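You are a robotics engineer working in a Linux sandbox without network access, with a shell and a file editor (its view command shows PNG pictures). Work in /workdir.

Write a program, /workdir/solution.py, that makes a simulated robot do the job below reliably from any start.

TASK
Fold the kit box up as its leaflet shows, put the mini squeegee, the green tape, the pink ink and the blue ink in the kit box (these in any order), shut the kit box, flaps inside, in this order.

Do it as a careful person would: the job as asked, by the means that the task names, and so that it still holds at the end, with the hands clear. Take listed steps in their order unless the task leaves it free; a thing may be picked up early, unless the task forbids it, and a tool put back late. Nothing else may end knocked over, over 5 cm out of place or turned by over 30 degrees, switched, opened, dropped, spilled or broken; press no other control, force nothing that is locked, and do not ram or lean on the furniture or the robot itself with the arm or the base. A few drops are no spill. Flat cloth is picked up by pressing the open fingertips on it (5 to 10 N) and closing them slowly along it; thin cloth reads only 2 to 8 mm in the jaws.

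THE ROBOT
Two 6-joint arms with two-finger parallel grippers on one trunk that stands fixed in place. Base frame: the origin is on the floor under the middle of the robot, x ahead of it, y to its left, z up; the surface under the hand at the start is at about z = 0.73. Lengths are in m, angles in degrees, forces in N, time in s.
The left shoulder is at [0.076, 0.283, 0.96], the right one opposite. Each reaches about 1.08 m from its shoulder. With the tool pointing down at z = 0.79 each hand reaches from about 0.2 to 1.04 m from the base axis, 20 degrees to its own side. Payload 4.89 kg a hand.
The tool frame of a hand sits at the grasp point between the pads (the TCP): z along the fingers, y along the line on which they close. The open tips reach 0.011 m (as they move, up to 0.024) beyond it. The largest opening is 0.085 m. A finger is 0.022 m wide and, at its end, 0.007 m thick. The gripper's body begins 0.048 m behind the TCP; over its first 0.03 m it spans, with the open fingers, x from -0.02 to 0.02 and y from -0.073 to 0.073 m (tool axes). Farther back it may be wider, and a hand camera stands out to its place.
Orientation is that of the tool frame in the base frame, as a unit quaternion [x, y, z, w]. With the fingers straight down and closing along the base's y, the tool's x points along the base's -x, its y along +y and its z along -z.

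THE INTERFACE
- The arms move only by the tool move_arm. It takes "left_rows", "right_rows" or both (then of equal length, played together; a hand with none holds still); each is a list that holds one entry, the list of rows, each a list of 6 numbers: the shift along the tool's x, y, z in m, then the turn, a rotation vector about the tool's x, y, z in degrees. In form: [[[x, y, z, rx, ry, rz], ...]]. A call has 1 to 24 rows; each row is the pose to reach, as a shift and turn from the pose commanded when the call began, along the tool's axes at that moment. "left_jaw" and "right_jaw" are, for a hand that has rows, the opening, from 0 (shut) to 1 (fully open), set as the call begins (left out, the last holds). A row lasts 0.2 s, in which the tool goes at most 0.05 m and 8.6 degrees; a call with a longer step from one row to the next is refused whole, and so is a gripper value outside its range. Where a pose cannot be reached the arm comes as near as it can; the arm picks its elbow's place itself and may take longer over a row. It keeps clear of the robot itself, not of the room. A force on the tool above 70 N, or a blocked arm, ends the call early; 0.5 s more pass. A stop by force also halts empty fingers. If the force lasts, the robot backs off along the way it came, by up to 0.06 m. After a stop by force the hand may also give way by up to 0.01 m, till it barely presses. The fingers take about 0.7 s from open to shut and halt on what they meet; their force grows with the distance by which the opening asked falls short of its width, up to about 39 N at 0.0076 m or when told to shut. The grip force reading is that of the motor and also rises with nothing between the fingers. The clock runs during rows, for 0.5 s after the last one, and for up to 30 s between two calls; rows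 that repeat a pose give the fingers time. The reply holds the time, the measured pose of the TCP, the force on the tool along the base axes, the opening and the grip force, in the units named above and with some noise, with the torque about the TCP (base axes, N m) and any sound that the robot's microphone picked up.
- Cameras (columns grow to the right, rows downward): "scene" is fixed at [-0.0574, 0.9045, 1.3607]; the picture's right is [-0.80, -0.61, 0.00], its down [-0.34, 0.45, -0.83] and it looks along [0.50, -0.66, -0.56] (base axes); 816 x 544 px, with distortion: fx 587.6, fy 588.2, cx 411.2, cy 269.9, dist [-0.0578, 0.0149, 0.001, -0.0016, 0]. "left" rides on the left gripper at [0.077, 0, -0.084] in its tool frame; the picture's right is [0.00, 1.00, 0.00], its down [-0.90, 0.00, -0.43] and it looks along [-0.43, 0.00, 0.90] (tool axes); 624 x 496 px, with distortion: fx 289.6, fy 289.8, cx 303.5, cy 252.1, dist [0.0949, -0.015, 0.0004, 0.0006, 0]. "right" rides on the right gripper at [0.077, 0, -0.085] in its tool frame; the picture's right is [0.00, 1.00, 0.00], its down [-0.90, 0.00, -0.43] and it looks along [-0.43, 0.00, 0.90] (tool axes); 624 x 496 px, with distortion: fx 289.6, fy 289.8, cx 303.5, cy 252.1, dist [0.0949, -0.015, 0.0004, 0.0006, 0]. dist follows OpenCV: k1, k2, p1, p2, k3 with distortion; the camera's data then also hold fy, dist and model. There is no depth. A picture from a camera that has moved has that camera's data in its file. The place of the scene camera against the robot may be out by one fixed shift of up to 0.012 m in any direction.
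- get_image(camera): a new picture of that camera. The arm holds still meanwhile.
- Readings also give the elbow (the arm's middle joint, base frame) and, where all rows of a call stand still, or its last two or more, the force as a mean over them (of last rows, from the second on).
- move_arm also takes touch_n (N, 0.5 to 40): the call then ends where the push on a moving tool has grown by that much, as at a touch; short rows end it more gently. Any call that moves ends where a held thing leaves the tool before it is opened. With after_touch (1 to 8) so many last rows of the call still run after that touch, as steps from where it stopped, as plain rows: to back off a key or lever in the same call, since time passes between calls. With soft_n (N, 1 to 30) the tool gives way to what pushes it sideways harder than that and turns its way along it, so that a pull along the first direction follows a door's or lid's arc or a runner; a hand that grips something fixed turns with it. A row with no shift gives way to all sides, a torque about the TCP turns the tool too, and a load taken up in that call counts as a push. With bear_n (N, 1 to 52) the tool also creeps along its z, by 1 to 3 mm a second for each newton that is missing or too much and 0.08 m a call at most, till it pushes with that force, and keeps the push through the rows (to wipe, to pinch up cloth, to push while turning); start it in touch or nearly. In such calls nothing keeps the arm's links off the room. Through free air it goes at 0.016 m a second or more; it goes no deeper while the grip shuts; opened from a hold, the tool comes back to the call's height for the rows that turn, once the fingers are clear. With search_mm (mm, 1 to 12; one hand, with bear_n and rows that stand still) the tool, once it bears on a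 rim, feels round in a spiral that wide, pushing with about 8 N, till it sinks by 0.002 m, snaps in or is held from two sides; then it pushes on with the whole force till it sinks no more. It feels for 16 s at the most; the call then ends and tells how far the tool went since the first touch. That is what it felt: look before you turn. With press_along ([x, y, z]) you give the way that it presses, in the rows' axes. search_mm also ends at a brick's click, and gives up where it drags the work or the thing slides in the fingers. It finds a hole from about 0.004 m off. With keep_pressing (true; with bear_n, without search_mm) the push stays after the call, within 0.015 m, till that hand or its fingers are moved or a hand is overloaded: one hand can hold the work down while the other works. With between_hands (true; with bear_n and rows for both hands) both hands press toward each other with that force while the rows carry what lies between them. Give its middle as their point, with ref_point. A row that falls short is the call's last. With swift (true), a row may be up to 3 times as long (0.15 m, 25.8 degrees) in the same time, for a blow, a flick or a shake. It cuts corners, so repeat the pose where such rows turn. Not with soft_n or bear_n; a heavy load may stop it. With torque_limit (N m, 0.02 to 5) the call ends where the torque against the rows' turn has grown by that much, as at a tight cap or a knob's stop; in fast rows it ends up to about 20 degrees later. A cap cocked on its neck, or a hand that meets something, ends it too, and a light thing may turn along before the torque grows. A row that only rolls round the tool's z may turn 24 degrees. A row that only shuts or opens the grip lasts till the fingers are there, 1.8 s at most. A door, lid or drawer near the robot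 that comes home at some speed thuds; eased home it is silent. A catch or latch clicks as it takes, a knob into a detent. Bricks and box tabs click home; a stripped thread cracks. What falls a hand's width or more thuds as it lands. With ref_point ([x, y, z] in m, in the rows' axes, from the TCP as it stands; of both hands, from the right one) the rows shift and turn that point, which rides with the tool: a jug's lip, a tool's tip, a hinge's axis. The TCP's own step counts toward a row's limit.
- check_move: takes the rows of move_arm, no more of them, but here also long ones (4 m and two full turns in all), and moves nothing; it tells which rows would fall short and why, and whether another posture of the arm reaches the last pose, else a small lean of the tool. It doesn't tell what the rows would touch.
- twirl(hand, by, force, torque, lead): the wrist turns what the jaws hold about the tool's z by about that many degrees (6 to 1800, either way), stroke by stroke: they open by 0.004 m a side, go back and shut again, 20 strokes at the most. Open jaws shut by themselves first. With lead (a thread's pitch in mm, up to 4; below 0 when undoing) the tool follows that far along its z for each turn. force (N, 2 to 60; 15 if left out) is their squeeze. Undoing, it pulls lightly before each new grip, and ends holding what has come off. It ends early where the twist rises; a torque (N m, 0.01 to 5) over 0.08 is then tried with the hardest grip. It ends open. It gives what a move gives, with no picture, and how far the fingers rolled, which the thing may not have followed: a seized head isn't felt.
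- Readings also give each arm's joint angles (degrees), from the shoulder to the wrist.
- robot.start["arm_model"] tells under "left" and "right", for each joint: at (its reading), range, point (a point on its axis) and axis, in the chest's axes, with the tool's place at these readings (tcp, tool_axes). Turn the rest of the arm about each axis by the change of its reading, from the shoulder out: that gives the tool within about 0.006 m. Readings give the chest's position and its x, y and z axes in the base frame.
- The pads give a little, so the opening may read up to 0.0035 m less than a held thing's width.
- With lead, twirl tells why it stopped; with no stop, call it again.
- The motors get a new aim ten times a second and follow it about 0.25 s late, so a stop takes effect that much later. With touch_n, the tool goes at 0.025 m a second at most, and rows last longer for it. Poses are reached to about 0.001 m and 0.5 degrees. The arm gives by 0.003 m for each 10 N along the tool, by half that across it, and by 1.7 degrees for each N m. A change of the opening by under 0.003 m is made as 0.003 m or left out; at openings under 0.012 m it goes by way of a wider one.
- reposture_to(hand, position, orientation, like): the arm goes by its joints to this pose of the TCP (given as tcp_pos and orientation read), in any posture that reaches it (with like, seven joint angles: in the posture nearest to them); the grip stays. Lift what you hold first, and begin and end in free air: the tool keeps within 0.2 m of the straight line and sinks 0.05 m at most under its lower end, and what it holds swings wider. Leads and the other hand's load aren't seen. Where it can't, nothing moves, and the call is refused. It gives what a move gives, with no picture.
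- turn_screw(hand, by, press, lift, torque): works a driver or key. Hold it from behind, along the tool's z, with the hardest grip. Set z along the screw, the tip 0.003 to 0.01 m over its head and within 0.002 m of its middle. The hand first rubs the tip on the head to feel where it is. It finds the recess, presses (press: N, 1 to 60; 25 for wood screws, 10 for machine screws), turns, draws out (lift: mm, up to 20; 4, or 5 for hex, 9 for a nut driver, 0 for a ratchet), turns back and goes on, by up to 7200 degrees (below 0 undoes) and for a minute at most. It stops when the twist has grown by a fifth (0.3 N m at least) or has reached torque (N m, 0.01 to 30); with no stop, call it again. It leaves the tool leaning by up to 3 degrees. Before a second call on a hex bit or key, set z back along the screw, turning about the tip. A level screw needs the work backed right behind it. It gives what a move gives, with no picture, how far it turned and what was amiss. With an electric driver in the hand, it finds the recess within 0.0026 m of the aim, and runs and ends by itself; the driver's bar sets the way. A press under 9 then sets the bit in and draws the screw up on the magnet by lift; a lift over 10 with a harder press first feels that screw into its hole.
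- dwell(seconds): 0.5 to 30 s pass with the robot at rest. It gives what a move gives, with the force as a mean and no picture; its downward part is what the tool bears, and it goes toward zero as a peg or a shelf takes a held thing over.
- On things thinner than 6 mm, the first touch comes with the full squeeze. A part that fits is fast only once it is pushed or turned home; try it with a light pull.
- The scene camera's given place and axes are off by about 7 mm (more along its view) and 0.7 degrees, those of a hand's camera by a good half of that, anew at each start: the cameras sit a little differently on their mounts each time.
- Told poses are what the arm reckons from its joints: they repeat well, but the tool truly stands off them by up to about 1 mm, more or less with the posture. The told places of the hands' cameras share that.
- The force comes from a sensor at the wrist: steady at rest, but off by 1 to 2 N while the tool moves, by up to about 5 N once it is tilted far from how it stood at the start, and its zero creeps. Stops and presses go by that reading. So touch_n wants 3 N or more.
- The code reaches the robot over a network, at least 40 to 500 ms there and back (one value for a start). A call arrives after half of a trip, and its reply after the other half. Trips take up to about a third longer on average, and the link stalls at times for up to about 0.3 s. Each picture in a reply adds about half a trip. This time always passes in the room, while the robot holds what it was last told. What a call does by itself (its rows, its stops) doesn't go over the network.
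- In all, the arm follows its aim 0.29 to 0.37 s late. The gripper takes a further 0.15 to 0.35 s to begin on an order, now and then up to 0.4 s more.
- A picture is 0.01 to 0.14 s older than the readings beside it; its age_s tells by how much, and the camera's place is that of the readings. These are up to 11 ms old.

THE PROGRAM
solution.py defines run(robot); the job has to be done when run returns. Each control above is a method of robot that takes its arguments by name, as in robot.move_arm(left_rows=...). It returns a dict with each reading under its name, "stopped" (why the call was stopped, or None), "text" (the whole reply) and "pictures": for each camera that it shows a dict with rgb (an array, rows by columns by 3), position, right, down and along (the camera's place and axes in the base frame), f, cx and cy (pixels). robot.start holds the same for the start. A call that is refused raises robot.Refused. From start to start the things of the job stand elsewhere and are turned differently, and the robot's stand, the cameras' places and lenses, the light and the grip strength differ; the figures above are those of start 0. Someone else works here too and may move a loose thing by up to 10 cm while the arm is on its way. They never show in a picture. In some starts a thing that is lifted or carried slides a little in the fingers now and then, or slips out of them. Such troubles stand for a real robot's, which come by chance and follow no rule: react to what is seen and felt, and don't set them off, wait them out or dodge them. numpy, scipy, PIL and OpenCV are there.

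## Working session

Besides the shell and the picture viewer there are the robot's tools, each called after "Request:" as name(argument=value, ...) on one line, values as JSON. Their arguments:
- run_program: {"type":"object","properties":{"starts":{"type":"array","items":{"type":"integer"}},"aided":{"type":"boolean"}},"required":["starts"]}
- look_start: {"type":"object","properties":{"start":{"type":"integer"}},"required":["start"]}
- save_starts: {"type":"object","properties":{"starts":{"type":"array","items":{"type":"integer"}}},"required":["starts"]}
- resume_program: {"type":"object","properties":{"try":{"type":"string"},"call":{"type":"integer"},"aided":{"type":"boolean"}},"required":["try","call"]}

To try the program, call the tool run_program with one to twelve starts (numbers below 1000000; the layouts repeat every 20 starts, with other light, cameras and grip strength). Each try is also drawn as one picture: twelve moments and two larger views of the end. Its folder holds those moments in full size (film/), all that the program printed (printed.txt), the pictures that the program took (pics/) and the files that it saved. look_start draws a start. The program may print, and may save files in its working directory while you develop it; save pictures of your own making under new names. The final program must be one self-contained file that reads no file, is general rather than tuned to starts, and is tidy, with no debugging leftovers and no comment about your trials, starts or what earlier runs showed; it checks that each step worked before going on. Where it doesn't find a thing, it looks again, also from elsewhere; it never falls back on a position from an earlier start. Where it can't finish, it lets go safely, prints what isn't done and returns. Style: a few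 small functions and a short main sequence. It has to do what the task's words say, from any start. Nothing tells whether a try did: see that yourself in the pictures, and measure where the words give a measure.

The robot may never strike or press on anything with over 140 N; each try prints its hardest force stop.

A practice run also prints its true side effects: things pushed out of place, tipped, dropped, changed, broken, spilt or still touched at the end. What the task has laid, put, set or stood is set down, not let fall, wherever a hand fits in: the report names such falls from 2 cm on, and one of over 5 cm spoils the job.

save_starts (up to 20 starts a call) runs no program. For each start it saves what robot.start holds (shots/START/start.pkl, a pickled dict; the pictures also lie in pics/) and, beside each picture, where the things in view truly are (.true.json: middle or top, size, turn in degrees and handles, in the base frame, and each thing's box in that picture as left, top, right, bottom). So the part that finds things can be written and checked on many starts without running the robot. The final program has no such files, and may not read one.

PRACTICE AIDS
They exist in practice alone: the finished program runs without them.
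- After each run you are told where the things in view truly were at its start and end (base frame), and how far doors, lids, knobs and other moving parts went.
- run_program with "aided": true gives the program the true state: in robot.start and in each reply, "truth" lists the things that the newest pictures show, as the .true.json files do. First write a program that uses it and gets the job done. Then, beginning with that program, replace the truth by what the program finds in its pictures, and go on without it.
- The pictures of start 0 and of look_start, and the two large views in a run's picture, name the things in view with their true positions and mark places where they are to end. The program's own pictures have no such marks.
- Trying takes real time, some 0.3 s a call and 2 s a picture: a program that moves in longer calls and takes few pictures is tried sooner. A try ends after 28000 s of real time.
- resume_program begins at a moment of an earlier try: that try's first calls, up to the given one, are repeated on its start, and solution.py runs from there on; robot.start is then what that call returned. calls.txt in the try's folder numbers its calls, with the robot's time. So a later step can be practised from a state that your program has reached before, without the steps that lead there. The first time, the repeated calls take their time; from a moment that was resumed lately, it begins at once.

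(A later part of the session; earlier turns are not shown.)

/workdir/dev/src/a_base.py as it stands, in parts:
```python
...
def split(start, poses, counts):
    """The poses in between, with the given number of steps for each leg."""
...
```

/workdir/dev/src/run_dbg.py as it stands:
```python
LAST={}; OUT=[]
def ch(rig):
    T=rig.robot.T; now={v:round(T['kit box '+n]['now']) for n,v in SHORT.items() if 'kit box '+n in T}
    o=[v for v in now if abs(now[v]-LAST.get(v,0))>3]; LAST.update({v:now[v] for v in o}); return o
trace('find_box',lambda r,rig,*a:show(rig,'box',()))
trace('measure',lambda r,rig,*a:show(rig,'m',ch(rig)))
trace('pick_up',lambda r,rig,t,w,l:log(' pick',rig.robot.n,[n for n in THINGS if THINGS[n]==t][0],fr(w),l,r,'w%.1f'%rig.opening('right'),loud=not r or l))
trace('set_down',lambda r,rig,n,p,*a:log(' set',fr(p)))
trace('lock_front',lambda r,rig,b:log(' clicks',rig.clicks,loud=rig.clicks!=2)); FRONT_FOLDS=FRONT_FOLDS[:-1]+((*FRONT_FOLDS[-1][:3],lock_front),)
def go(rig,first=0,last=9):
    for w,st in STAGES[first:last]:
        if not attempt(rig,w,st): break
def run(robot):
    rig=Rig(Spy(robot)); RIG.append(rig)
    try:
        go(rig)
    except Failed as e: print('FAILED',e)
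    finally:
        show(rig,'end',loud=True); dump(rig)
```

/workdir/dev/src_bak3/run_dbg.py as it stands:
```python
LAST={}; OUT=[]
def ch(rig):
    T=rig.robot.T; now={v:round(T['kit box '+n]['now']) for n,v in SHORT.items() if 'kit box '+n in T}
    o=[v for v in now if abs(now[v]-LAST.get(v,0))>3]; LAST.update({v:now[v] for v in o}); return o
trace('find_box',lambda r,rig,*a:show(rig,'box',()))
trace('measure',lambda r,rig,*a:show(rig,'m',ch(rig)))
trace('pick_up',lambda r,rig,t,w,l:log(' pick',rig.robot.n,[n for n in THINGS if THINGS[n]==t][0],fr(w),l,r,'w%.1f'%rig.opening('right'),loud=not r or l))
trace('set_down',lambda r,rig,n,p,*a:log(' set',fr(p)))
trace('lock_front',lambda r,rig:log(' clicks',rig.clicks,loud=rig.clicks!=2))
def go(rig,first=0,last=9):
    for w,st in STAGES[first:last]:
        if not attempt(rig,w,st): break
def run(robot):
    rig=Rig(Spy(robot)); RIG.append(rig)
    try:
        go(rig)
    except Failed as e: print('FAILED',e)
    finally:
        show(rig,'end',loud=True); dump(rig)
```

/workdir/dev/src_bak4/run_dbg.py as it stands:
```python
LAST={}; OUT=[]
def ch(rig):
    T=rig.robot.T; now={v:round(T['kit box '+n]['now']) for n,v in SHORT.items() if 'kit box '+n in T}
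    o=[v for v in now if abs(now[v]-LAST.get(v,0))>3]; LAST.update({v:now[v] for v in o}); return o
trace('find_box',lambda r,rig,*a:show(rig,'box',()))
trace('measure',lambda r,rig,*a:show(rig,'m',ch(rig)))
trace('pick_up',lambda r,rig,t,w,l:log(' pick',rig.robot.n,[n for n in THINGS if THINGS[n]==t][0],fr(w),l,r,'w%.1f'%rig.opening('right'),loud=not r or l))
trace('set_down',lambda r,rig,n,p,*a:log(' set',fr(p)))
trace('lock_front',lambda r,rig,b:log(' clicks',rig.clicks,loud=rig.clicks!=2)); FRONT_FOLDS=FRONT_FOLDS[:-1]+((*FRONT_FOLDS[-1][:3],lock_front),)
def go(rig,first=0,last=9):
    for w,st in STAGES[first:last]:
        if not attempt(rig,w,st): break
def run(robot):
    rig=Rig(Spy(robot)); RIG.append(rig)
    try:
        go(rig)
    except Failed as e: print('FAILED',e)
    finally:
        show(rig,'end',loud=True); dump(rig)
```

```bash
cd /workdir/runs && ls -la 089_start214 | head -20; ls 089_start214/pics | head -100 | tr '\n' ' '; echo; for d in 088_* 089_* 090_*; do echo "$d calls $(wc -l < $d/calls.txt) pics $(ls $d/pics/*.png | wc -l) $(awk '{print $4}' $d/calls.txt | sort | uniq -c | tr '\n' ' ')"; done
```

```text
total 1516
drwxr-xr-x   4 agent agent    4096 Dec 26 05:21 .
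drwxr-xr-x 151 agent agent    4096 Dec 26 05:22 ..
-rw-r--r--   1 agent agent    9243 Jan  1  1970 calls.txt
drwxr-xr-x   2 agent agent    4096 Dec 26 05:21 film
-rw-r--r--   1 agent agent 1465365 Jan  1  1970 film.png
drwxr-xr-x   2 agent agent    4096 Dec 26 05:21 pics
-rw-r--r--   1 agent agent      40 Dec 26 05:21 printed.txt
-rw-r--r--   1 agent agent   50827 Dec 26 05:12 solution.py
000_left.json 000_left.png 000_right.json 000_right.png 000_scene.json 000_scene.png 006_right.json 006_right.png 009_right.json 009_right.png 011_right.json 011_right.png 014_right.json 014_right.png 016_right.json 016_right.png 023_right.json 023_right.png 025_right.json 025_right.png 030_right.json 030_right.png 043_right.json 043_right.png 046_right.json 046_right.png 051_right.json 051_right.png 064_right.json 064_right.png 066_right.json 066_right.png 071_right.json 071_right.png 084_right.json 084_right.png 087_right.json 087_right.png 091_right.json 091_right.png 104_right.json 104_right.png 107_right.json 107_right.png 125_right.json 125_right.png 127_right.json 127_right.png 144_right.json 144_right.png 146_right.json 146_right.png 153_right.json 153_right.png 169_right.json 169_right.png 185_right.json 185_right.png 201_right.json 201_right.png 208_right.json 208_right.png 215_right.json 215_right.png 237_right.json 237_right.png 280_right.json 280_right.png 286_right.json 286_right.png 289_right.json 289_right.png 299_right.json 299_right.png 301_right.json 301_right.png 308_right.json 308_right.png 314_right.json 314_right.png 321_right.json 321_right.png 336_right.json 336_right.png 351_right.json 351_right.png 356_right.json 356_right.png 358_left.json 358_left.png 380_right.json 380_right.png 382_left.json 382_left.png 396_right.json 396_right.png 398_left.json 398_left.png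 409_right.json 409_right.png 
088_start208 calls 372 pics 56       6 check_move      14 dwell      53 get_image     299 move_arm 
088_start209 calls 355 pics 53       4 check_move      14 dwell      50 get_image     287 move_arm 
088_start210 calls 368 pics 56       6 check_move      14 dwell      53 get_image     295 move_arm 
088_start211 calls 401 pics 61       8 check_move      14 dwell      58 get_image     321 move_arm 
088_start212 calls 397 pics 62       9 check_move      14 dwell      59 get_image     315 move_arm 
088_start213 calls 401 pics 61       8 check_move      14 dwell      58 get_image     321 move_arm 
089_start214 calls 446 pics 68      12 check_move      15 dwell      65 get_image     354 move_arm 
089_start215 calls 385 pics 58       6 check_move      14 dwell      55 get_image     310 move_arm 
089_start216 calls 370 pics 56       6 check_move      14 dwell      53 get_image     297 move_arm 
089_start217 calls 386 pics 58       6 check_move      14 dwell      55 get_image     311 move_arm 
089_start218 calls 446 pics 70      13 check_move      14 dwell      67 get_image     352 move_arm 
089_start219 calls 370 pics 56       6 check_move      14 dwell      53 get_image     297 move_arm 
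090_start200 calls 384 pics 57       6 check_move      15 dwell      54 get_image     309 move_arm 
090_start201 calls 382 pics 59       7 check_move      14 dwell      56 get_image     305 move_arm 
090_start202 calls 370 pics 55       4 check_move      14 dwell      52 get_image     300 move_arm 
090_start203 calls 384 pics 59       8 check_move      14 dwell      56 get_image     306 move_arm 
090_start204 calls 416 pics 65      12 check_move      14 dwell      62 get_image     328 move_arm 
090_start205 calls 368 pics 56       6 check_move      14 dwell      53 get_image     295 move_arm 
090_start206 calls 400 pics 61       8 check_move      14 dwell      58 get_image     320 move_arm 
090_start207 calls 418 pics 62       8 check_move      15 dwell      59 get_image     336 move_arm 
```

```bash
cd /workdir/runs && cat > /tmp/audit.py <<'EOF'
import sys, glob, json, os
import numpy as np
for d in sorted(glob.glob('088_*')+glob.glob('089_*')+glob.glob('090_*')):
    calls=[l.split() for l in open(d+'/calls.txt')]
    dw=[int(c[0]) for c in calls if c[3]=='dwell']
    # close looks: get_image right after check_move + travel
    picks=[]
    for i,c in enumerate(calls):
        if c[3]=='get_image':
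            prev=[x[3] for x in calls[max(0,i-3):i]]
            if 'check_move' in prev:
                f=glob.glob(f"{d}/pics/{int(c[0])+0:03d}_right.json")
                picks.append(int(c[0]))
    print(d, 'dwell gaps', np.diff(dw).tolist())
    print('    close looks before fold', [p for p in picks if p<dw[0]], 'mid', [p for p in picks if dw[0]<p<dw[-2]], 'pack', [p for p in picks if p>dw[-2]])
EOF
python3 /tmp/audit.py; cat 089_start214/pics/030_right.json
```

```text
088_start208 dwell gaps [14, 7, 6, 10, 10, 75, 6, 13, 14, 25, 16, 14, 85]
    close looks before fold [24] mid [] pack [291, 306, 322, 337]
088_start209 dwell gaps [14, 7, 6, 10, 10, 74, 6, 13, 14, 25, 16, 14, 84]
    close looks before fold [] mid [] pack [275, 290, 305, 320]
088_start210 dwell gaps [14, 7, 6, 10, 10, 72, 6, 13, 14, 25, 16, 14, 84]
    close looks before fold [24] mid [] pack [288, 303, 318, 333]
088_start211 dwell gaps [14, 7, 6, 10, 10, 73, 6, 13, 14, 25, 16, 14, 84]
    close looks before fold [24, 40] mid [] pack [321, 336, 351, 366]
088_start212 dwell gaps [14, 7, 6, 10, 10, 72, 6, 13, 14, 25, 16, 14, 97]
    close looks before fold [24, 40] mid [] pack [304, 319, 334, 349, 362]
088_start213 dwell gaps [14, 7, 6, 10, 10, 73, 6, 13, 14, 25, 16, 14, 84]
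    close looks before fold [24, 40] mid [] pack [321, 336, 351, 366]
089_start214 dwell gaps [14, 14, 7, 6, 10, 10, 72, 6, 13, 14, 25, 16, 14, 84]
    close looks before fold [24, 40, 56, 72] mid [] pack [366, 381, 396, 411]
089_start215 dwell gaps [14, 7, 6, 10, 10, 73, 6, 13, 14, 25, 16, 14, 84]
    close looks before fold [24] mid [] pack [305, 320, 335, 350]
089_start216 dwell gaps [14, 7, 6, 10, 10, 74, 6, 13, 14, 25, 16, 14, 84]
    close looks before fold [24] mid [] pack [290, 305, 320, 335]
089_start217 dwell gaps [14, 7, 6, 10, 10, 74, 6, 13, 14, 25, 16, 14, 84]
    close looks before fold [24] mid [] pack [306, 321, 336, 351]
089_start218 dwell gaps [14, 7, 6, 10, 10, 72, 6, 13, 14, 25, 16, 14, 98]
    close looks before fold [24, 40, 56, 72] mid [] pack [352, 367, 382, 396, 411]
089_start219 dwell gaps [14, 7, 6, 10, 10, 74, 6, 13, 14, 25, 16, 14, 84]
    close looks before fold [24] mid [] pack [290, 305, 320, 335]
090_start200 dwell gaps [14, 14, 7, 6, 10, 10, 74, 6, 13, 14, 25, 16, 14, 84]
    close looks before fold [24] mid [] pack [304, 319, 334, 349]
090_start201 dwell gaps [14, 7, 6, 10, 10, 72, 6, 13, 14, 25, 16, 14, 98]
    close looks before fold [24] mid [] pack [288, 303, 318, 332, 347]
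090_start202 dwell gaps [14, 7, 6, 10, 10, 74, 6, 13, 14, 25, 16, 14, 84]
    close looks before fold [] mid [] pack [290, 305, 320, 335]
090_start203 dwell gaps [14, 7, 6, 10, 10, 72, 6, 13, 14, 25, 16, 14, 84]
    close looks before fold [24, 40] mid [] pack [304, 319, 334, 349]
090_start204 dwell gaps [14, 7, 6, 10, 10, 74, 6, 13, 14, 25, 16, 14, 84]
    close looks before fold [24, 38, 54, 70] mid [] pack [336, 351, 366, 381]
090_start205 dwell gaps [14, 7, 6, 10, 10, 72, 6, 13, 14, 25, 16, 14, 84]
    close looks before fold [24] mid [] pack [288, 303, 318, 333]
090_start206 dwell gaps [14, 7, 6, 10, 10, 72, 6, 13, 14, 25, 16, 14, 84]
    close looks before fold [24, 40] mid [] pack [320, 335, 350, 365]
090_start207 dwell gaps [14, 14, 7, 6, 10, 10, 76, 6, 13, 14, 25, 16, 14, 84]
    close looks before fold [24, 40] mid [] pack [338, 353, 368, 383]
{"position": [0.4327, -0.0519, 1.0103], "right": [-0.8628, 0.5055, 0.0051], "down": [0.4586, 0.7785, 0.4286], "along": [0.2127, 0.3721, -0.9035], "f": 289.6, "cx": 303.5, "cy": 252.1, "fy": 289.8, "dist": [0.0949, -0.015, 0.0004, 0.0006, 0], "model": "radial", "age_s": 0.047}
```

```bash
cd /workdir/runs && cat > /tmp/mos.py <<'EOF'
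import sys, glob, cv2, numpy as np
def tile(f,w=270):
    im=cv2.imread(f); im=cv2.resize(im,(w,int(w*496/624)),interpolation=cv2.INTER_AREA)
    cv2.putText(im,f.split('/')[0][-3:]+' '+f.split('/')[-1][:3],(4,18),0,.6,(0,0,255),2); return im
def rows(out,spec,n):
    R=[]
    for d,a,b in spec:
        fs=[f for f in sorted(glob.glob(d+'/pics/*_right.png')) if a<=int(f.split('/')[-1][:3])<=b]
        print(d,[f.split('/')[-1][:3] for f in fs])
        T=[tile(f) for f in fs]
        while len(T)%n: T.append(np.zeros_like(T[0]))
        R+= [np.hstack(T[i:i+n]) for i in range(0,len(T),n)]
    cv2.imwrite(out,np.vstack(R))
def dw(d): return [int(l.split()[0]) for l in open(d+'/calls.txt') if 'dwell' in l]
rows('/tmp/sides.png',[(d,dw(d)[0]-12,dw(d)[2]+5) for d in ('089_start214','090_start200','090_start207')],4)
rows('/tmp/p212.png',[('088_start212',298,380)],6)
rows('/tmp/p218.png',[('089_start218',346,428)],6)
rows('/tmp/p201.png',[('090_start201',282,364)],6)
EOF
python3 /tmp/mos.py
```

```text
089_start214 ['125', '127', '144', '146', '153']
090_start200 ['065', '067', '075', '092']
090_start207 ['105', '107', '114', '131']
088_start212 ['312', '329', '342', '346', '348', '351', '362', '364', '367', '378', '380']
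089_start218 ['362', '378', '391', '395', '397', '400', '411', '413', '416', '427']
090_start201 ['295', '312', '324', '329', '331', '334', '344', '347', '350', '360', '362']
```

View /tmp/sides.png

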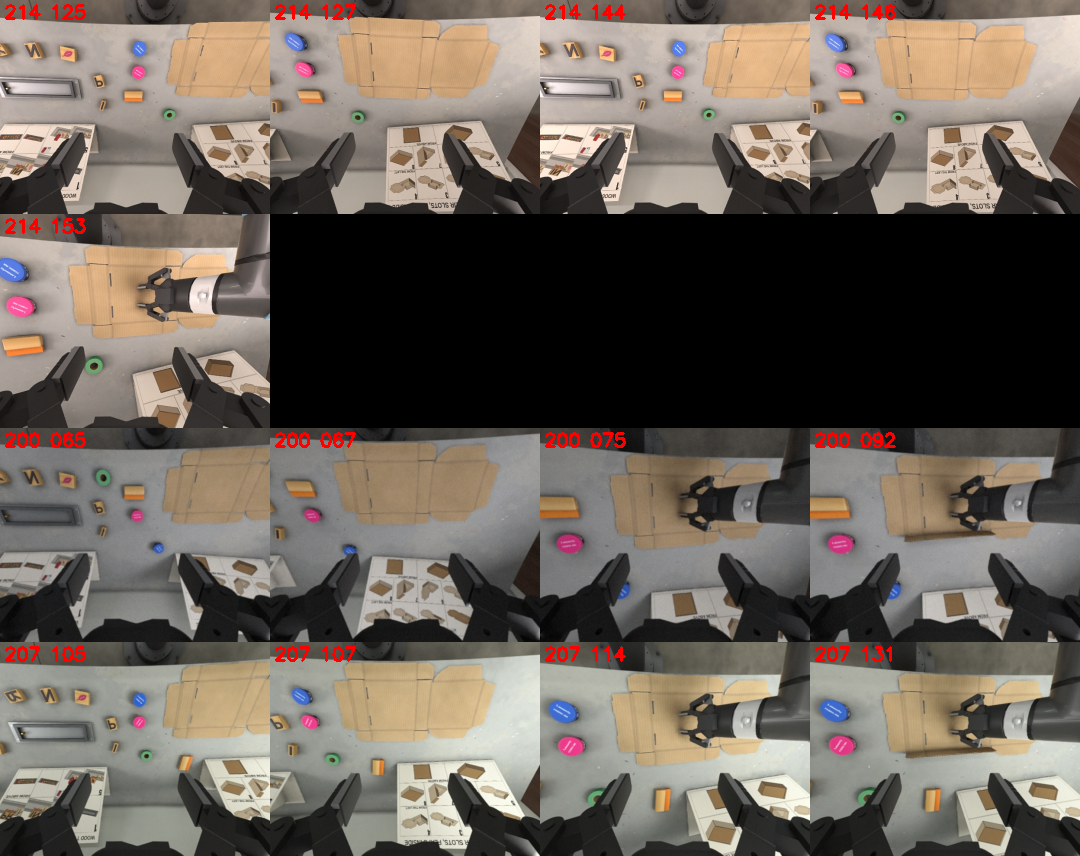

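View /tmp/p212.png

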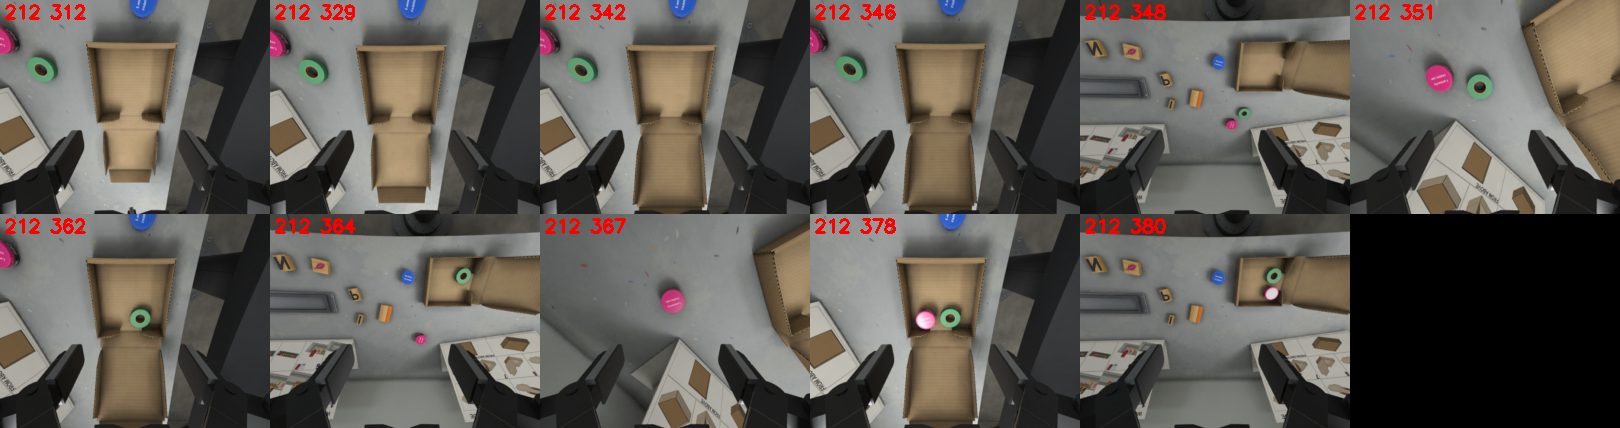

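View /tmp/p218.png

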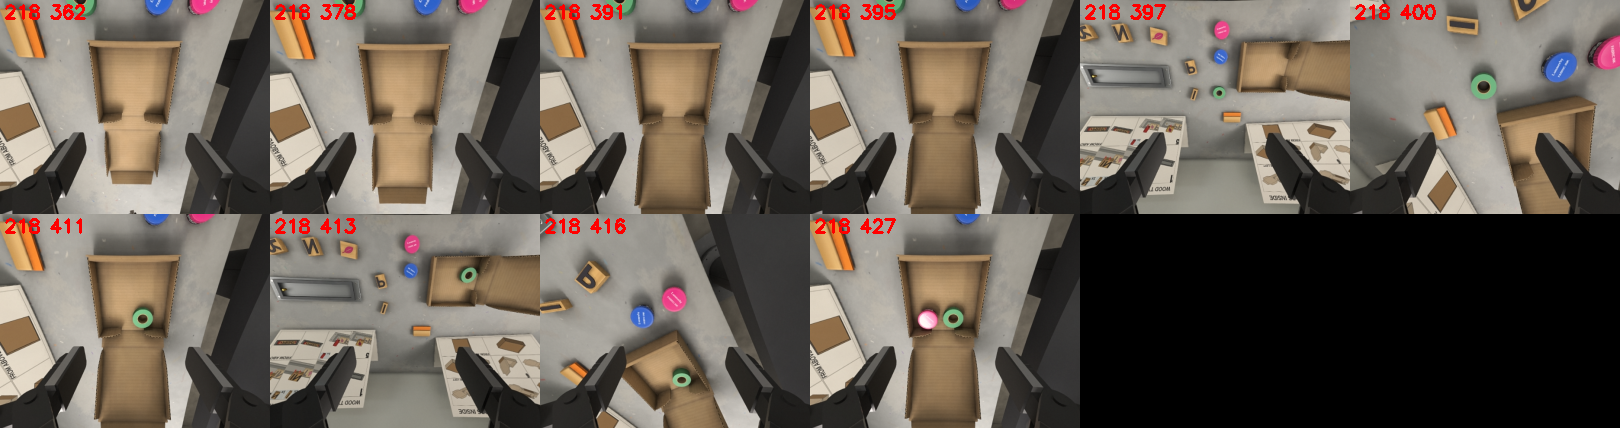

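View /tmp/p201.png

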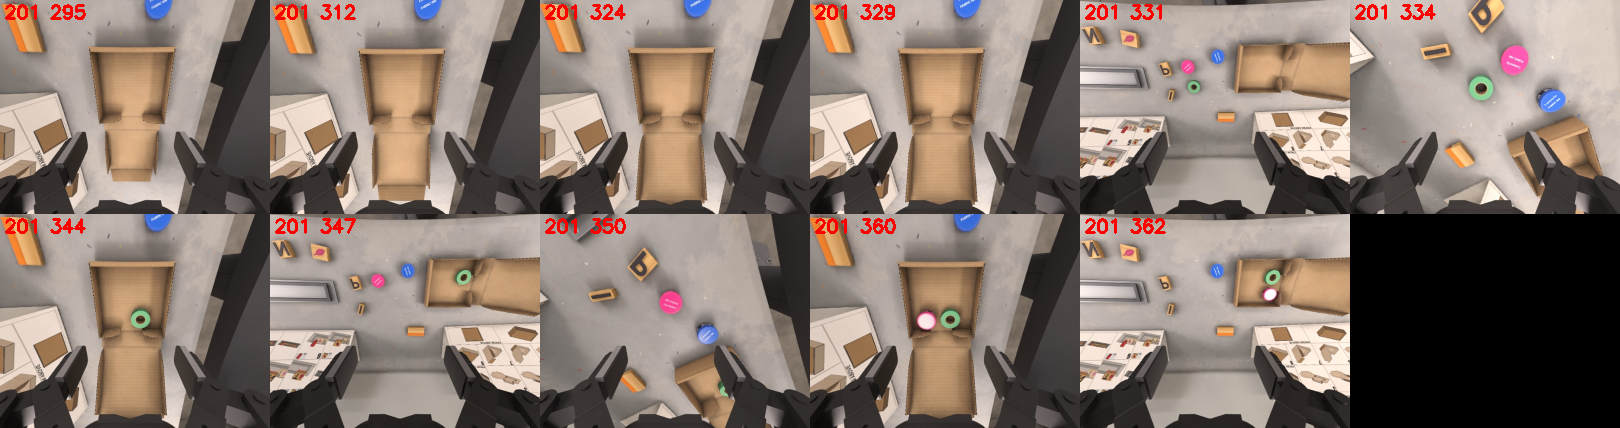

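```bash
cd /workdir/runs && cat > /tmp/mos.py <<'EOF'
import sys, glob, cv2, numpy as np
def pics(d):
    gi=[int(l.split()[0]) for l in open(d+'/calls.txt') if 'get_image' in l]
    fs=[f for f in sorted(glob.glob(d+'/pics/*.png')) if not f.split('/')[-1].startswith('000')]
    assert len(gi)==len(fs),(len(gi),len(fs))
    return list(zip(gi,fs))
def tile(c,f,w=270):
    im=cv2.imread(f); im=cv2.resize(im,(w,int(w*496/624)),interpolation=cv2.INTER_AREA)
    cv2.putText(im,f.split('/')[0][-3:]+' c%d'%c,(4,18),0,.6,(0,0,255),2); return im
def rows(out,spec,n,w=270):
    R=[]
    for d,a,b in spec:
        T=[tile(c,f,w) for c,f in pics(d) if a<=c<=b]
        while len(T)%n: T.append(np.zeros_like(T[0]))
        R+= [np.hstack(T[i:i+n]) for i in range(0,len(T),n)]
    cv2.imwrite(out,np.vstack(R))
def dw(d): return [int(l.split()[0]) for l in open(d+'/calls.txt') if 'dwell' in l]
if __name__=='__main__':
    rows('/tmp/sides.png',[(d,dw(d)[0]-12,dw(d)[2]+5) for d in ('089_start214','090_start200','090_start207')],4,330)
    rows('/tmp/packs.png',[('088_start212',345,377),('089_start218',378,409),('090_start201',314,345)],4,330)
    rows('/tmp/aside.png',[('090_start204',18,72)],5,290)
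EOF
python3 /tmp/mos.py
```

```text
(no output)
```

View /tmp/sides.png

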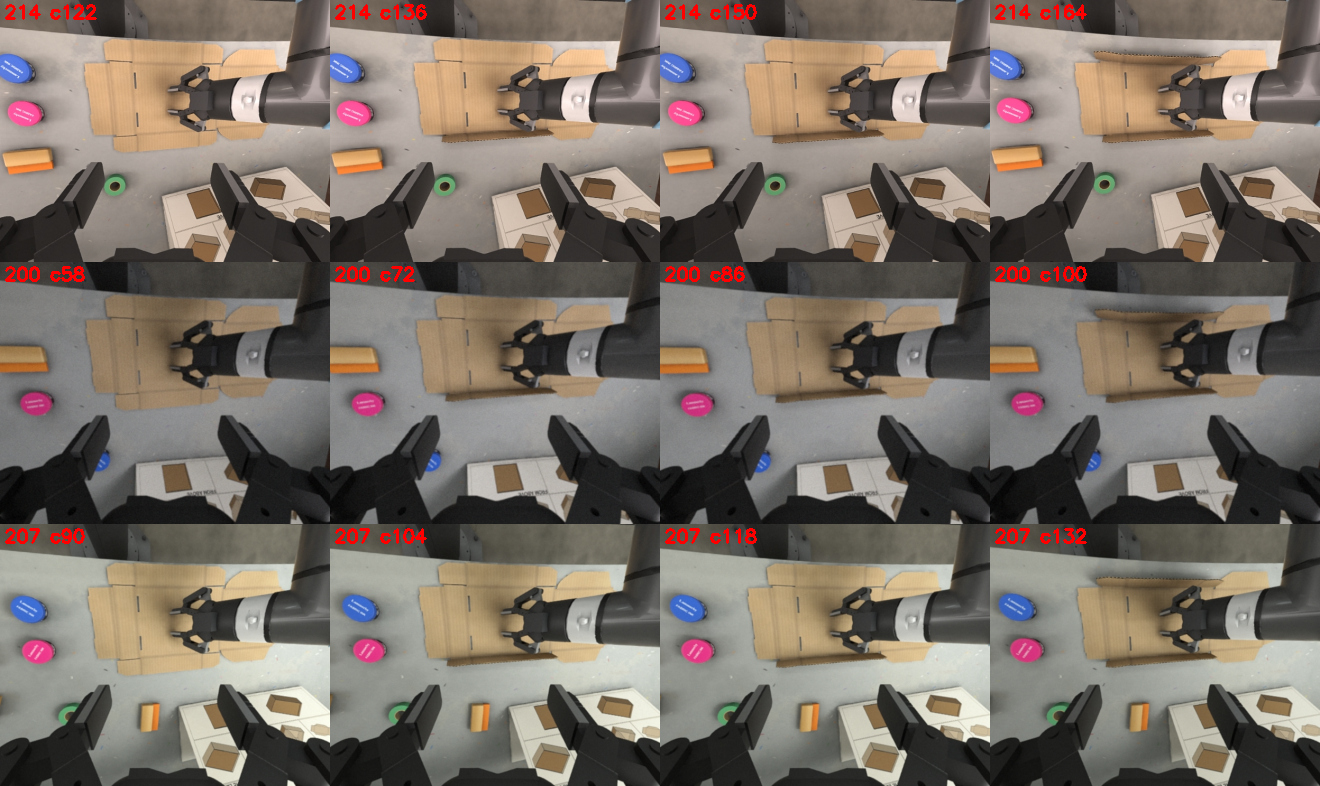

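View /tmp/packs.png

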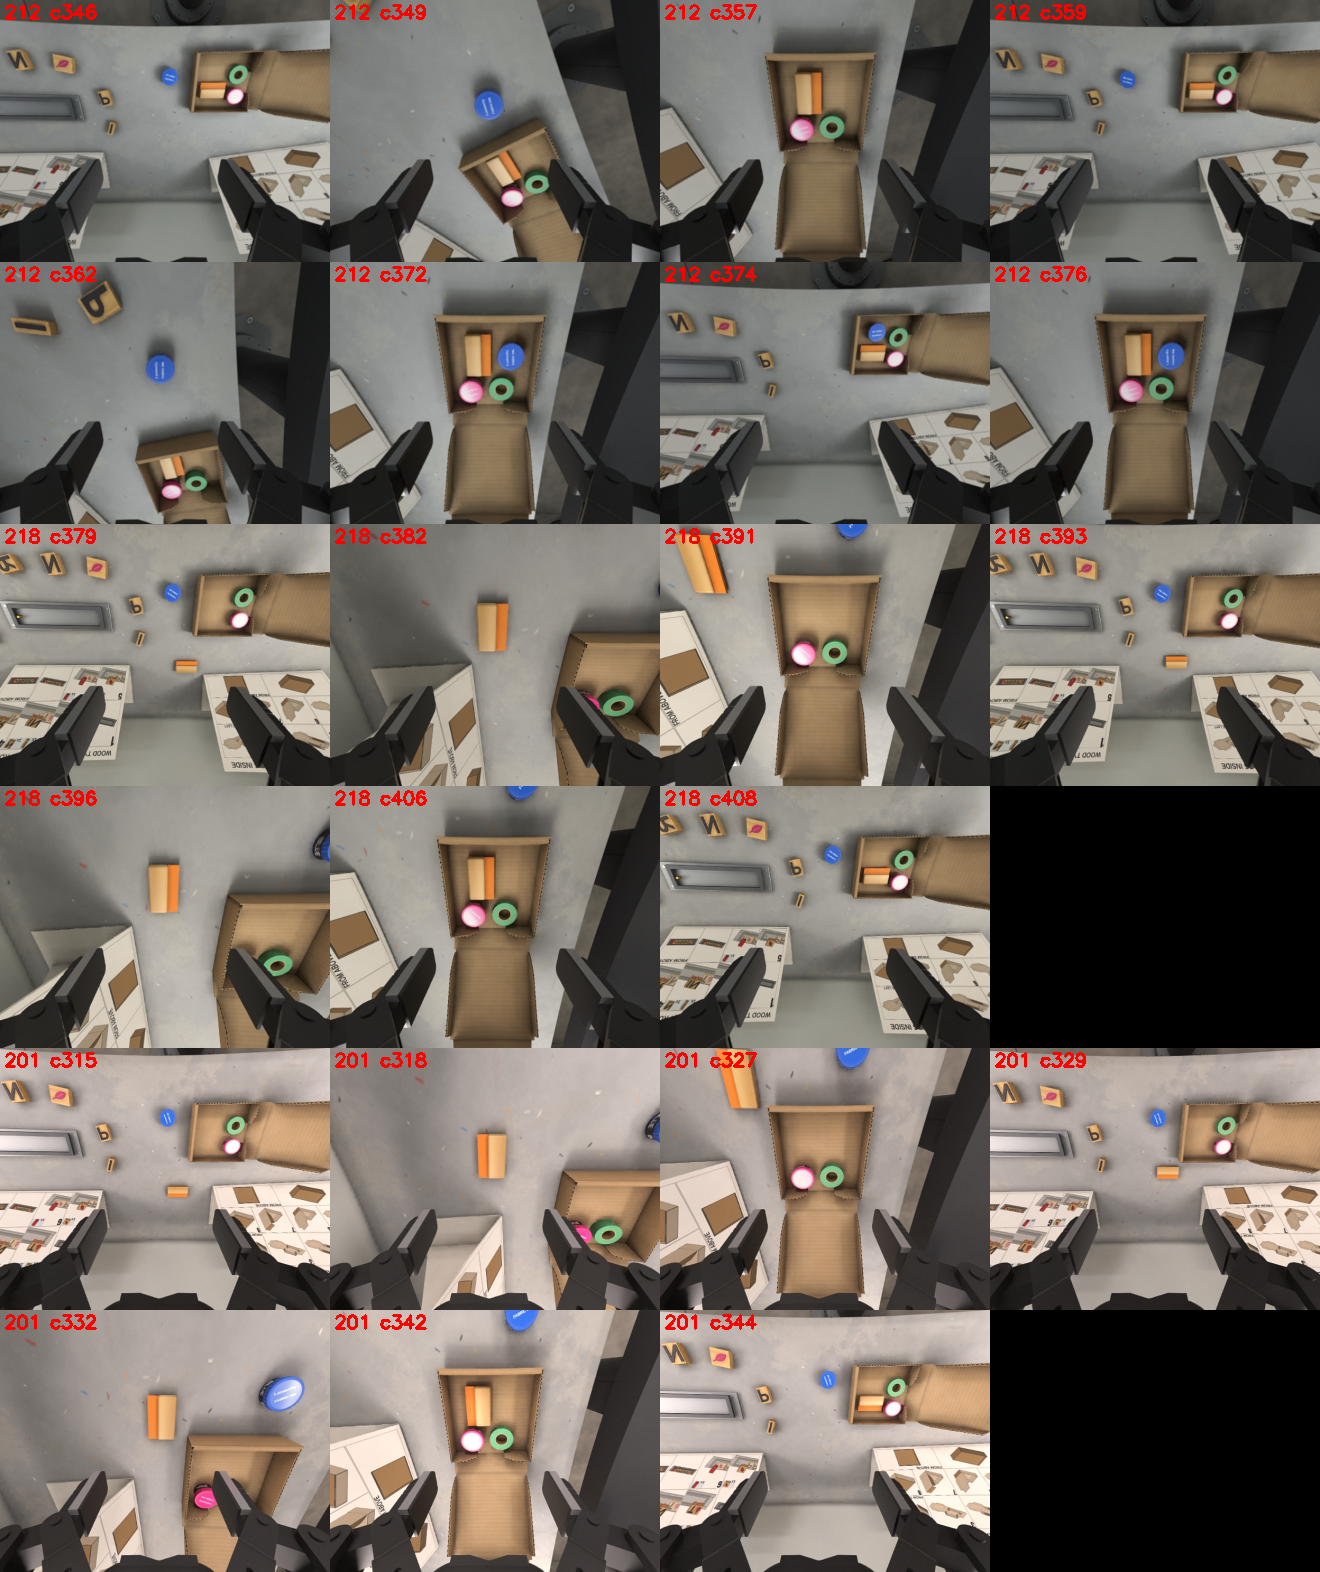

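View /tmp/aside.png

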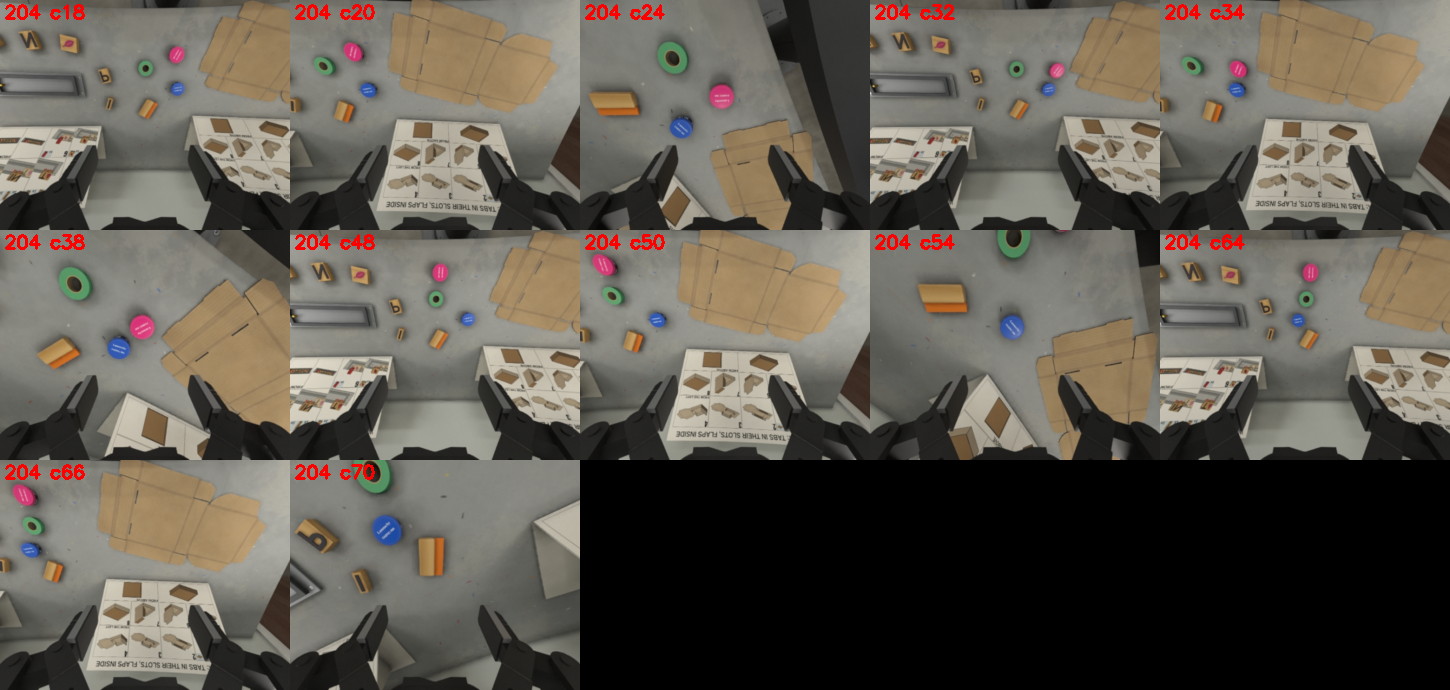

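```bash
cd /workdir/runs && cat > /tmp/audit.py <<'EOF'
import sys, glob
import numpy as np
for d in sorted(sum((glob.glob(p+'_*') for p in sys.argv[1:]),[])):
    calls=[l.split() for l in open(d+'/calls.txt')]
    kinds=[c[3] for c in calls]
    dw=[i for i,k in enumerate(kinds) if k=='dwell']
    out=[]
    for i,k in enumerate(kinds):
        if k=='get_image' and 'check_move' in kinds[max(0,i-3):i]:
            j=kinds.index('get_image',i+1)
            out.append(j-i)
    print(d,'dwells',len(dw),'calls per transfer (10 plain, 9 left the fingers, 8 empty grip):',out)
EOF
python3 /tmp/audit.py 088 089 090; cat /workdir/dev/res.py; cat /workdir/dev/build.sh; ls /workdir/dev/src; cat /workdir/dev/run_dbg.py | head -70; sed -n 70,102p 090_start200/calls.txt
```

```text
088_start208 dwells 14 calls per transfer (10 plain, 9 left the fingers, 8 empty grip): [10, 10, 10, 10, 10]
088_start209 dwells 14 calls per transfer (10 plain, 9 left the fingers, 8 empty grip): [10, 10, 10, 10]
088_start210 dwells 14 calls per transfer (10 plain, 9 left the fingers, 8 empty grip): [10, 10, 10, 10, 10]
088_start211 dwells 14 calls per transfer (10 plain, 9 left the fingers, 8 empty grip): [10, 10, 10, 10, 10, 10]
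088_start212 dwells 14 calls per transfer (10 plain, 9 left the fingers, 8 empty grip): [10, 10, 10, 10, 10, 8, 10]
088_start213 dwells 14 calls per transfer (10 plain, 9 left the fingers, 8 empty grip): [10, 10, 10, 10, 10, 10]
089_start214 dwells 15 calls per transfer (10 plain, 9 left the fingers, 8 empty grip): [10, 10, 10, 10, 10, 10, 10, 10]
089_start215 dwells 14 calls per transfer (10 plain, 9 left the fingers, 8 empty grip): [10, 10, 10, 10, 10]
089_start216 dwells 14 calls per transfer (10 plain, 9 left the fingers, 8 empty grip): [10, 10, 10, 10, 10]
089_start217 dwells 14 calls per transfer (10 plain, 9 left the fingers, 8 empty grip): [10, 10, 10, 10, 10]
089_start218 dwells 14 calls per transfer (10 plain, 9 left the fingers, 8 empty grip): [10, 10, 10, 10, 10, 10, 9, 10, 10]
089_start219 dwells 14 calls per transfer (10 plain, 9 left the fingers, 8 empty grip): [10, 10, 10, 10, 10]
090_start200 dwells 15 calls per transfer (10 plain, 9 left the fingers, 8 empty grip): [10, 10, 10, 10, 10]
090_start201 dwells 14 calls per transfer (10 plain, 9 left the fingers, 8 empty grip): [10, 10, 10, 9, 10, 10]
090_start202 dwells 14 calls per transfer (10 plain, 9 left the fingers, 8 empty grip): [10, 10, 10, 10]
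090_start203 dwells 14 calls per transfer (10 plain, 9 left the fingers, 8 empty grip): [10, 10, 10, 10, 10, 10]
090_start204 dwells 14 calls per transfer (10 plain, 9 left the fingers, 8 empty grip): [8, 10, 10, 10, 10, 10, 10, 10]
090_start205 dwells 14 calls per transfer (10 plain, 9 left the fingers, 8 empty grip): [10, 10, 10, 10, 10]
090_start206 dwells 14 calls per transfer (10 plain, 9 left the fingers, 8 empty grip): [10, 10, 10, 10, 10, 10]
090_start207 dwells 15 calls per transfer (10 plain, 9 left the fingers, 8 empty grip): [10, 10, 10, 10, 10, 10]
"""res.py RUN CALL 'code'  -> builds a solution that resumes with that run's calibration"""
import sys,pickle,subprocess,numpy as np
run,call,code=sys.argv[1],int(sys.argv[2]),sys.argv[3]
log,mount,white=pickle.load(open(f'/workdir/runs/{run}/log.pkl','rb'))
k=[T for n,c,T in log if n<=call and 'kit box' in T]
k=k[-1]['kit box'] if k else dict(centre=(.395,.02),yaw=0)
s=open('/workdir/dev/src/run_dbg.py').read()
s=s.replace("        go(rig)\n",f"        rig.mount={{h:np.array(v) for h,v in { {h:v.tolist() for h,v in mount.items()} }.items()}}; rig.white={ {h:np.array(v).tolist() for h,v in white.items()} }; rig.box=Frame({k['centre'][0]*1000},{k['centre'][1]*1000},{k['yaw']}); rig.robot.n={call}\n"+''.join('        '+l+'\n' for l in code.split('\n')))
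open('/tmp/run.py','w').write(s); subprocess.run(['/workdir/dev/build.sh','dev_aided.py','/tmp/run.py'])
#!/bin/sh
cd /workdir/dev/src; cat a_base.py b_see.py c_find.py d_fold.py e_move.py $(ls f_main.py 2>/dev/null) "$@" > /workdir/solution.py; python3 -c "import ast;exec(open('/workdir/solution.py').read())"
a_base.py
b_see.py
c_find.py
d_fold.py
dev_aided.py
e_move.py
f_main.py
run_dbg.py
LAST={}
def ch(rig):
    T=rig.robot.T; now={v:round(T['kit box '+n]['now']) for n,v in SHORT.items() if 'kit box '+n in T}
    o=[v for v in now if abs(now[v]-LAST.get(v,0))>3]; LAST.update({v:now[v] for v in o}); return o
trace('find_box',lambda r,rig,*a:show(rig,'box',()))
trace('measure',lambda r,rig,*a:show(rig,'m',ch(rig)))
trace('pick_up',lambda r,rig,s,n:print(' pick',n,fr(s.things[n]),r,'w%.1f'%rig.opening('right')))
trace('set_down',lambda r,rig,n,p,*a:print(' set',fr(p)))
def run(robot):
    rig=Rig(Spy(robot))
    try:
        for st in STAGES: st(rig)
    except Failed as e: print('FAILED',e)
    show(rig,'end'); dump(rig)
70 147.2 s move_arm
71 149.3 s move_arm
72 149.3 s get_image
73 151.8 s move_arm
74 154.3 s move_arm
75 155.7 s move_arm
76 158.0 s move_arm
77 160.3 s move_arm
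78 163.4 s move_arm
79 164.7 s move_arm
80 167.6 s move_arm
81 170.1 s move_arm
82 175.6 s dwell
83 178.7 s move_arm
84 180.0 s move_arm
85 182.3 s move_arm
86 182.3 s get_image
87 184.8 s move_arm
88 186.7 s move_arm
89 188.2 s move_arm
90 190.4 s move_arm
91 192.9 s move_arm
92 196.0 s move_arm
93 197.3 s move_arm
94 200.2 s move_arm
95 202.7 s move_arm
96 208.2 s dwell
97 211.3 s move_arm
98 212.6 s move_arm
99 214.9 s move_arm
100 214.9 s get_image
101 217.3 s move_arm
102 220.8 s move_arm
```

```bash
cd /workdir && cp solution.py dev/final_af9c.py && cp -r dev/src dev/src_bak5 && cat dev/src/dev_aided.py; cat dev/src/run_dbg.py; cat dev/pry.py | head -40; cat dev/sub.py
```

```text
# ================= dev overlay
np.set_printoptions(precision=1,suppress=True,linewidth=200)
SHORT={'left side':'LS','right side':'RS','left front ear':'LFE','right front ear':'RFE','left back ear':'LBE','right back ear':'RBE','front wall':'FW','wall top':'WT','inner wall':'IW','back wall':'BW','lid':'LID','left lid wing':'LW','right lid wing':'RW','lid flap':'FL'}
class Spy:
    def __init__(s,robot): s.r=robot; s.start=robot.start; s.T={}; s.n=0; s.Refused=robot.Refused; s.note(robot.start); s.fmax=0; s.log=[]
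    def note(s,r):
        for t in r.get('truth',[]): s.T[t['name']]=t
    def __getattr__(s,name):
        f=getattr(s.r,name)
        def call(**k):
            r=f(**k); s.n+=1; s.note(r)
            if name=='get_image': s.log.append((s.n,k['camera'],dict(s.T)))
            if name=='move_arm':
                s.fmax=max(s.fmax,*[np.linalg.norm(r[h+'_wrist_force']) for h in HANDS if h+'_rows' in k and 'bear_n' not in k],0)
                ex=[l[:200] for l in r['text'].split('\n') if not l.startswith(('time_s','left_','right_','chest','left joints','right joints','stops so far')) and 'changed by as much' not in l]
                ex=[l.replace('the force on the tool passed its limit at ','').split('(the readings')[0] for l in ex]
                if ex: log('   !',s.n,ex,loud=any('stopped' in l and 'touch' not in l and 'left the tool' not in l or 'thud' in l for l in ex))
            if name in('move_arm','dwell') and RIG:
                import sys; fr_=sys._getframe(1); nm=[]
                while fr_:
                    if fr_.f_code.co_name not in('play','move_both','move','g','<lambda>','travel'): nm.append(f"{fr_.f_code.co_name}")
                    fr_=fr_.f_back
                rig=RIG[0]; old=rig.reading; rig.reading=r; b=rig.box or TABLE
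                FULL.append(f"{s.n} {nm[0]} "+' '.join(f"{h[0].upper()}{'*'*(h+'_rows' in k)}{b.to_local(rig.spot(h))} F{rig.force(h).round().astype(int)} w{rig.opening(h):.0f}" for h in HANDS if h+'_rows' in k or np.linalg.norm(rig.force(h))>4).replace('[ ','[').replace('  ',' ').replace('  ',' ')+(' STOP '+r['stopped'][11:60] if r.get('stopped') else ''))
                rig.reading=old
            return r
        return call
VERBOSE=False; LOUD=False; LINES=[]; FULL=[]; RIG=[]
def log(*a,loud=False):
    LINES.append(' '.join(map(str,a)))
    FULL.append(LINES[-1])
    if loud or LOUD: print(LINES[-1])
def show(rig,tag,only=None,loud=False):
    T=rig.robot.T; k=T.get('kit box')
    an=' '.join(f"{v}{T['kit box '+n]['now']:.0f}" for n,v in SHORT.items() if 'kit box '+n in T and abs(T['kit box '+n]['now'])>1.5 and (only is None or v in only))
    b=rig.box
    log(f"#{rig.robot.n} {tag} F{rig.robot.fmax:.0f}",b and f"[{b.origin[0]:.0f},{b.origin[1]:.0f},{b.yaw:.1f}]",k and b and f"err({b.origin[0]-k['centre'][0]*1000:.1f},{b.origin[1]-k['centre'][1]*1000:.1f})",an,loud=loud); rig.robot.fmax=0
def trace(name,fmt):
    f=globals()[name]
    def g(*a,**k):
        r=f(*a,**k); fmt(r,*a); return r
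    globals()[name]=g
def fr(f): return f and f"({f.origin[0]:.0f},{f.origin[1]:.0f},{f.yaw:.0f})"
def dump(rig):
    import pickle; pickle.dump((rig.robot.log,rig.mount,rig.white),open('log.pkl','wb')); open('full.txt','w').write('\n'.join(FULL)+'\n'); open('log.txt','w').write('\n'.join(LINES)+'\n')
def peek(rig,hand,names,cam='scene'):
    rig.robot.get_image(camera=cam); T=rig.robot.T
    print('  ',rig.box.to_local(rig.spot(hand)),rig.force(hand),' '.join(f"{v}{T['kit box '+n]['now']:.0f}" for n,v in SHORT.items() if v in names and 'kit box '+n in T),np.array(T['kit box']['centre'][:2])*1000)
def watch(rig,hand,names,cam='scene'):
    f=rig.move
    def g(*a,**k):
        r=f(*a,**k); peek(rig,hand,names,cam); return r
    rig.move=g
LAST={}; OUT=[]
def ch(rig):
    T=rig.robot.T; now={v:round(T['kit box '+n]['now']) for n,v in SHORT.items() if 'kit box '+n in T}
    o=[v for v in now if abs(now[v]-LAST.get(v,0))>3]; LAST.update({v:now[v] for v in o}); return o
trace('find_box',lambda r,rig,*a:show(rig,'box',()))
trace('measure',lambda r,rig,*a:show(rig,'m',ch(rig)))
trace('pick_up',lambda r,rig,t,w,l:log(' pick',rig.robot.n,[n for n in THINGS if THINGS[n]==t][0],fr(w),l,r,'w%.1f'%rig.opening('right'),loud=not r or l))
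trace('set_down',lambda r,rig,n,p,*a:log(' set',fr(p)))
trace('lock_front',lambda r,rig,b:log(' clicks',rig.clicks,loud=rig.clicks!=2)); FRONT_FOLDS=FRONT_FOLDS[:-1]+((*FRONT_FOLDS[-1][:3],lock_front),)
def go(rig,first=0,last=9):
    for w,st in STAGES[first:last]:
        if not attempt(rig,w,st): break
def run(robot):
    rig=Rig(Spy(robot)); RIG.append(rig)
    try:
        go(rig)
    except Failed as e: print('FAILED',e)
    finally:
        show(rig,'end',loud=True); dump(rig)
import re,sys
for run in sys.argv[1:]:
    L=open(f'/workdir/runs/{run}/full.txt').read().split('\n'); L=[l for l in L if re.match(r'\d+ ',l)]
    def g(l):
        m=re.search(r'([LR])\*\[([^\]]*)\] F\[([^\]]*)\]',l); return m.group(1),[float(x) for x in m.group(2).split()],[int(x) for x in m.group(3).split()]
    print('==',run)
    for a,b,c in zip(L,L[1:],L[2:]):
        if 'feel_table' in a and 'pry_up' in b:
            A,B,C=g(a),g(b),g(c); print(a.split()[0],A[0],f'({A[1][0]:.0f},{A[1][1]:.0f}) feel z{A[1][2]} F{A[2]} | push z{B[1][2]} F{B[2]} | up F{C[2]}')
def sub(f,a,b):
    f='/workdir/dev/src/'+f
    s=open(f).read(); assert s.count(a)==1,(f,a,s.count(a)); open(f,'w').write(s.replace(a,b))
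```

```bash
cd /workdir && cat > solution.py <<'EOF'
import numpy as np
def run(robot):
    s=robot.start
    print({k:s[k] for k in ('right_tcp_pos','right_wrist_force','left_wrist_force','right_orientation')})
    for cam in ('scene','right'):
        r=robot.get_image(camera=cam)
        print([(t['name'],np.round(t['centre'],4).tolist(),t.get('now'),t.get('yaw')) for t in r['truth'] if t['name'] in('kit box','kit box left side')])
EOF
```

```text
(no output)
```

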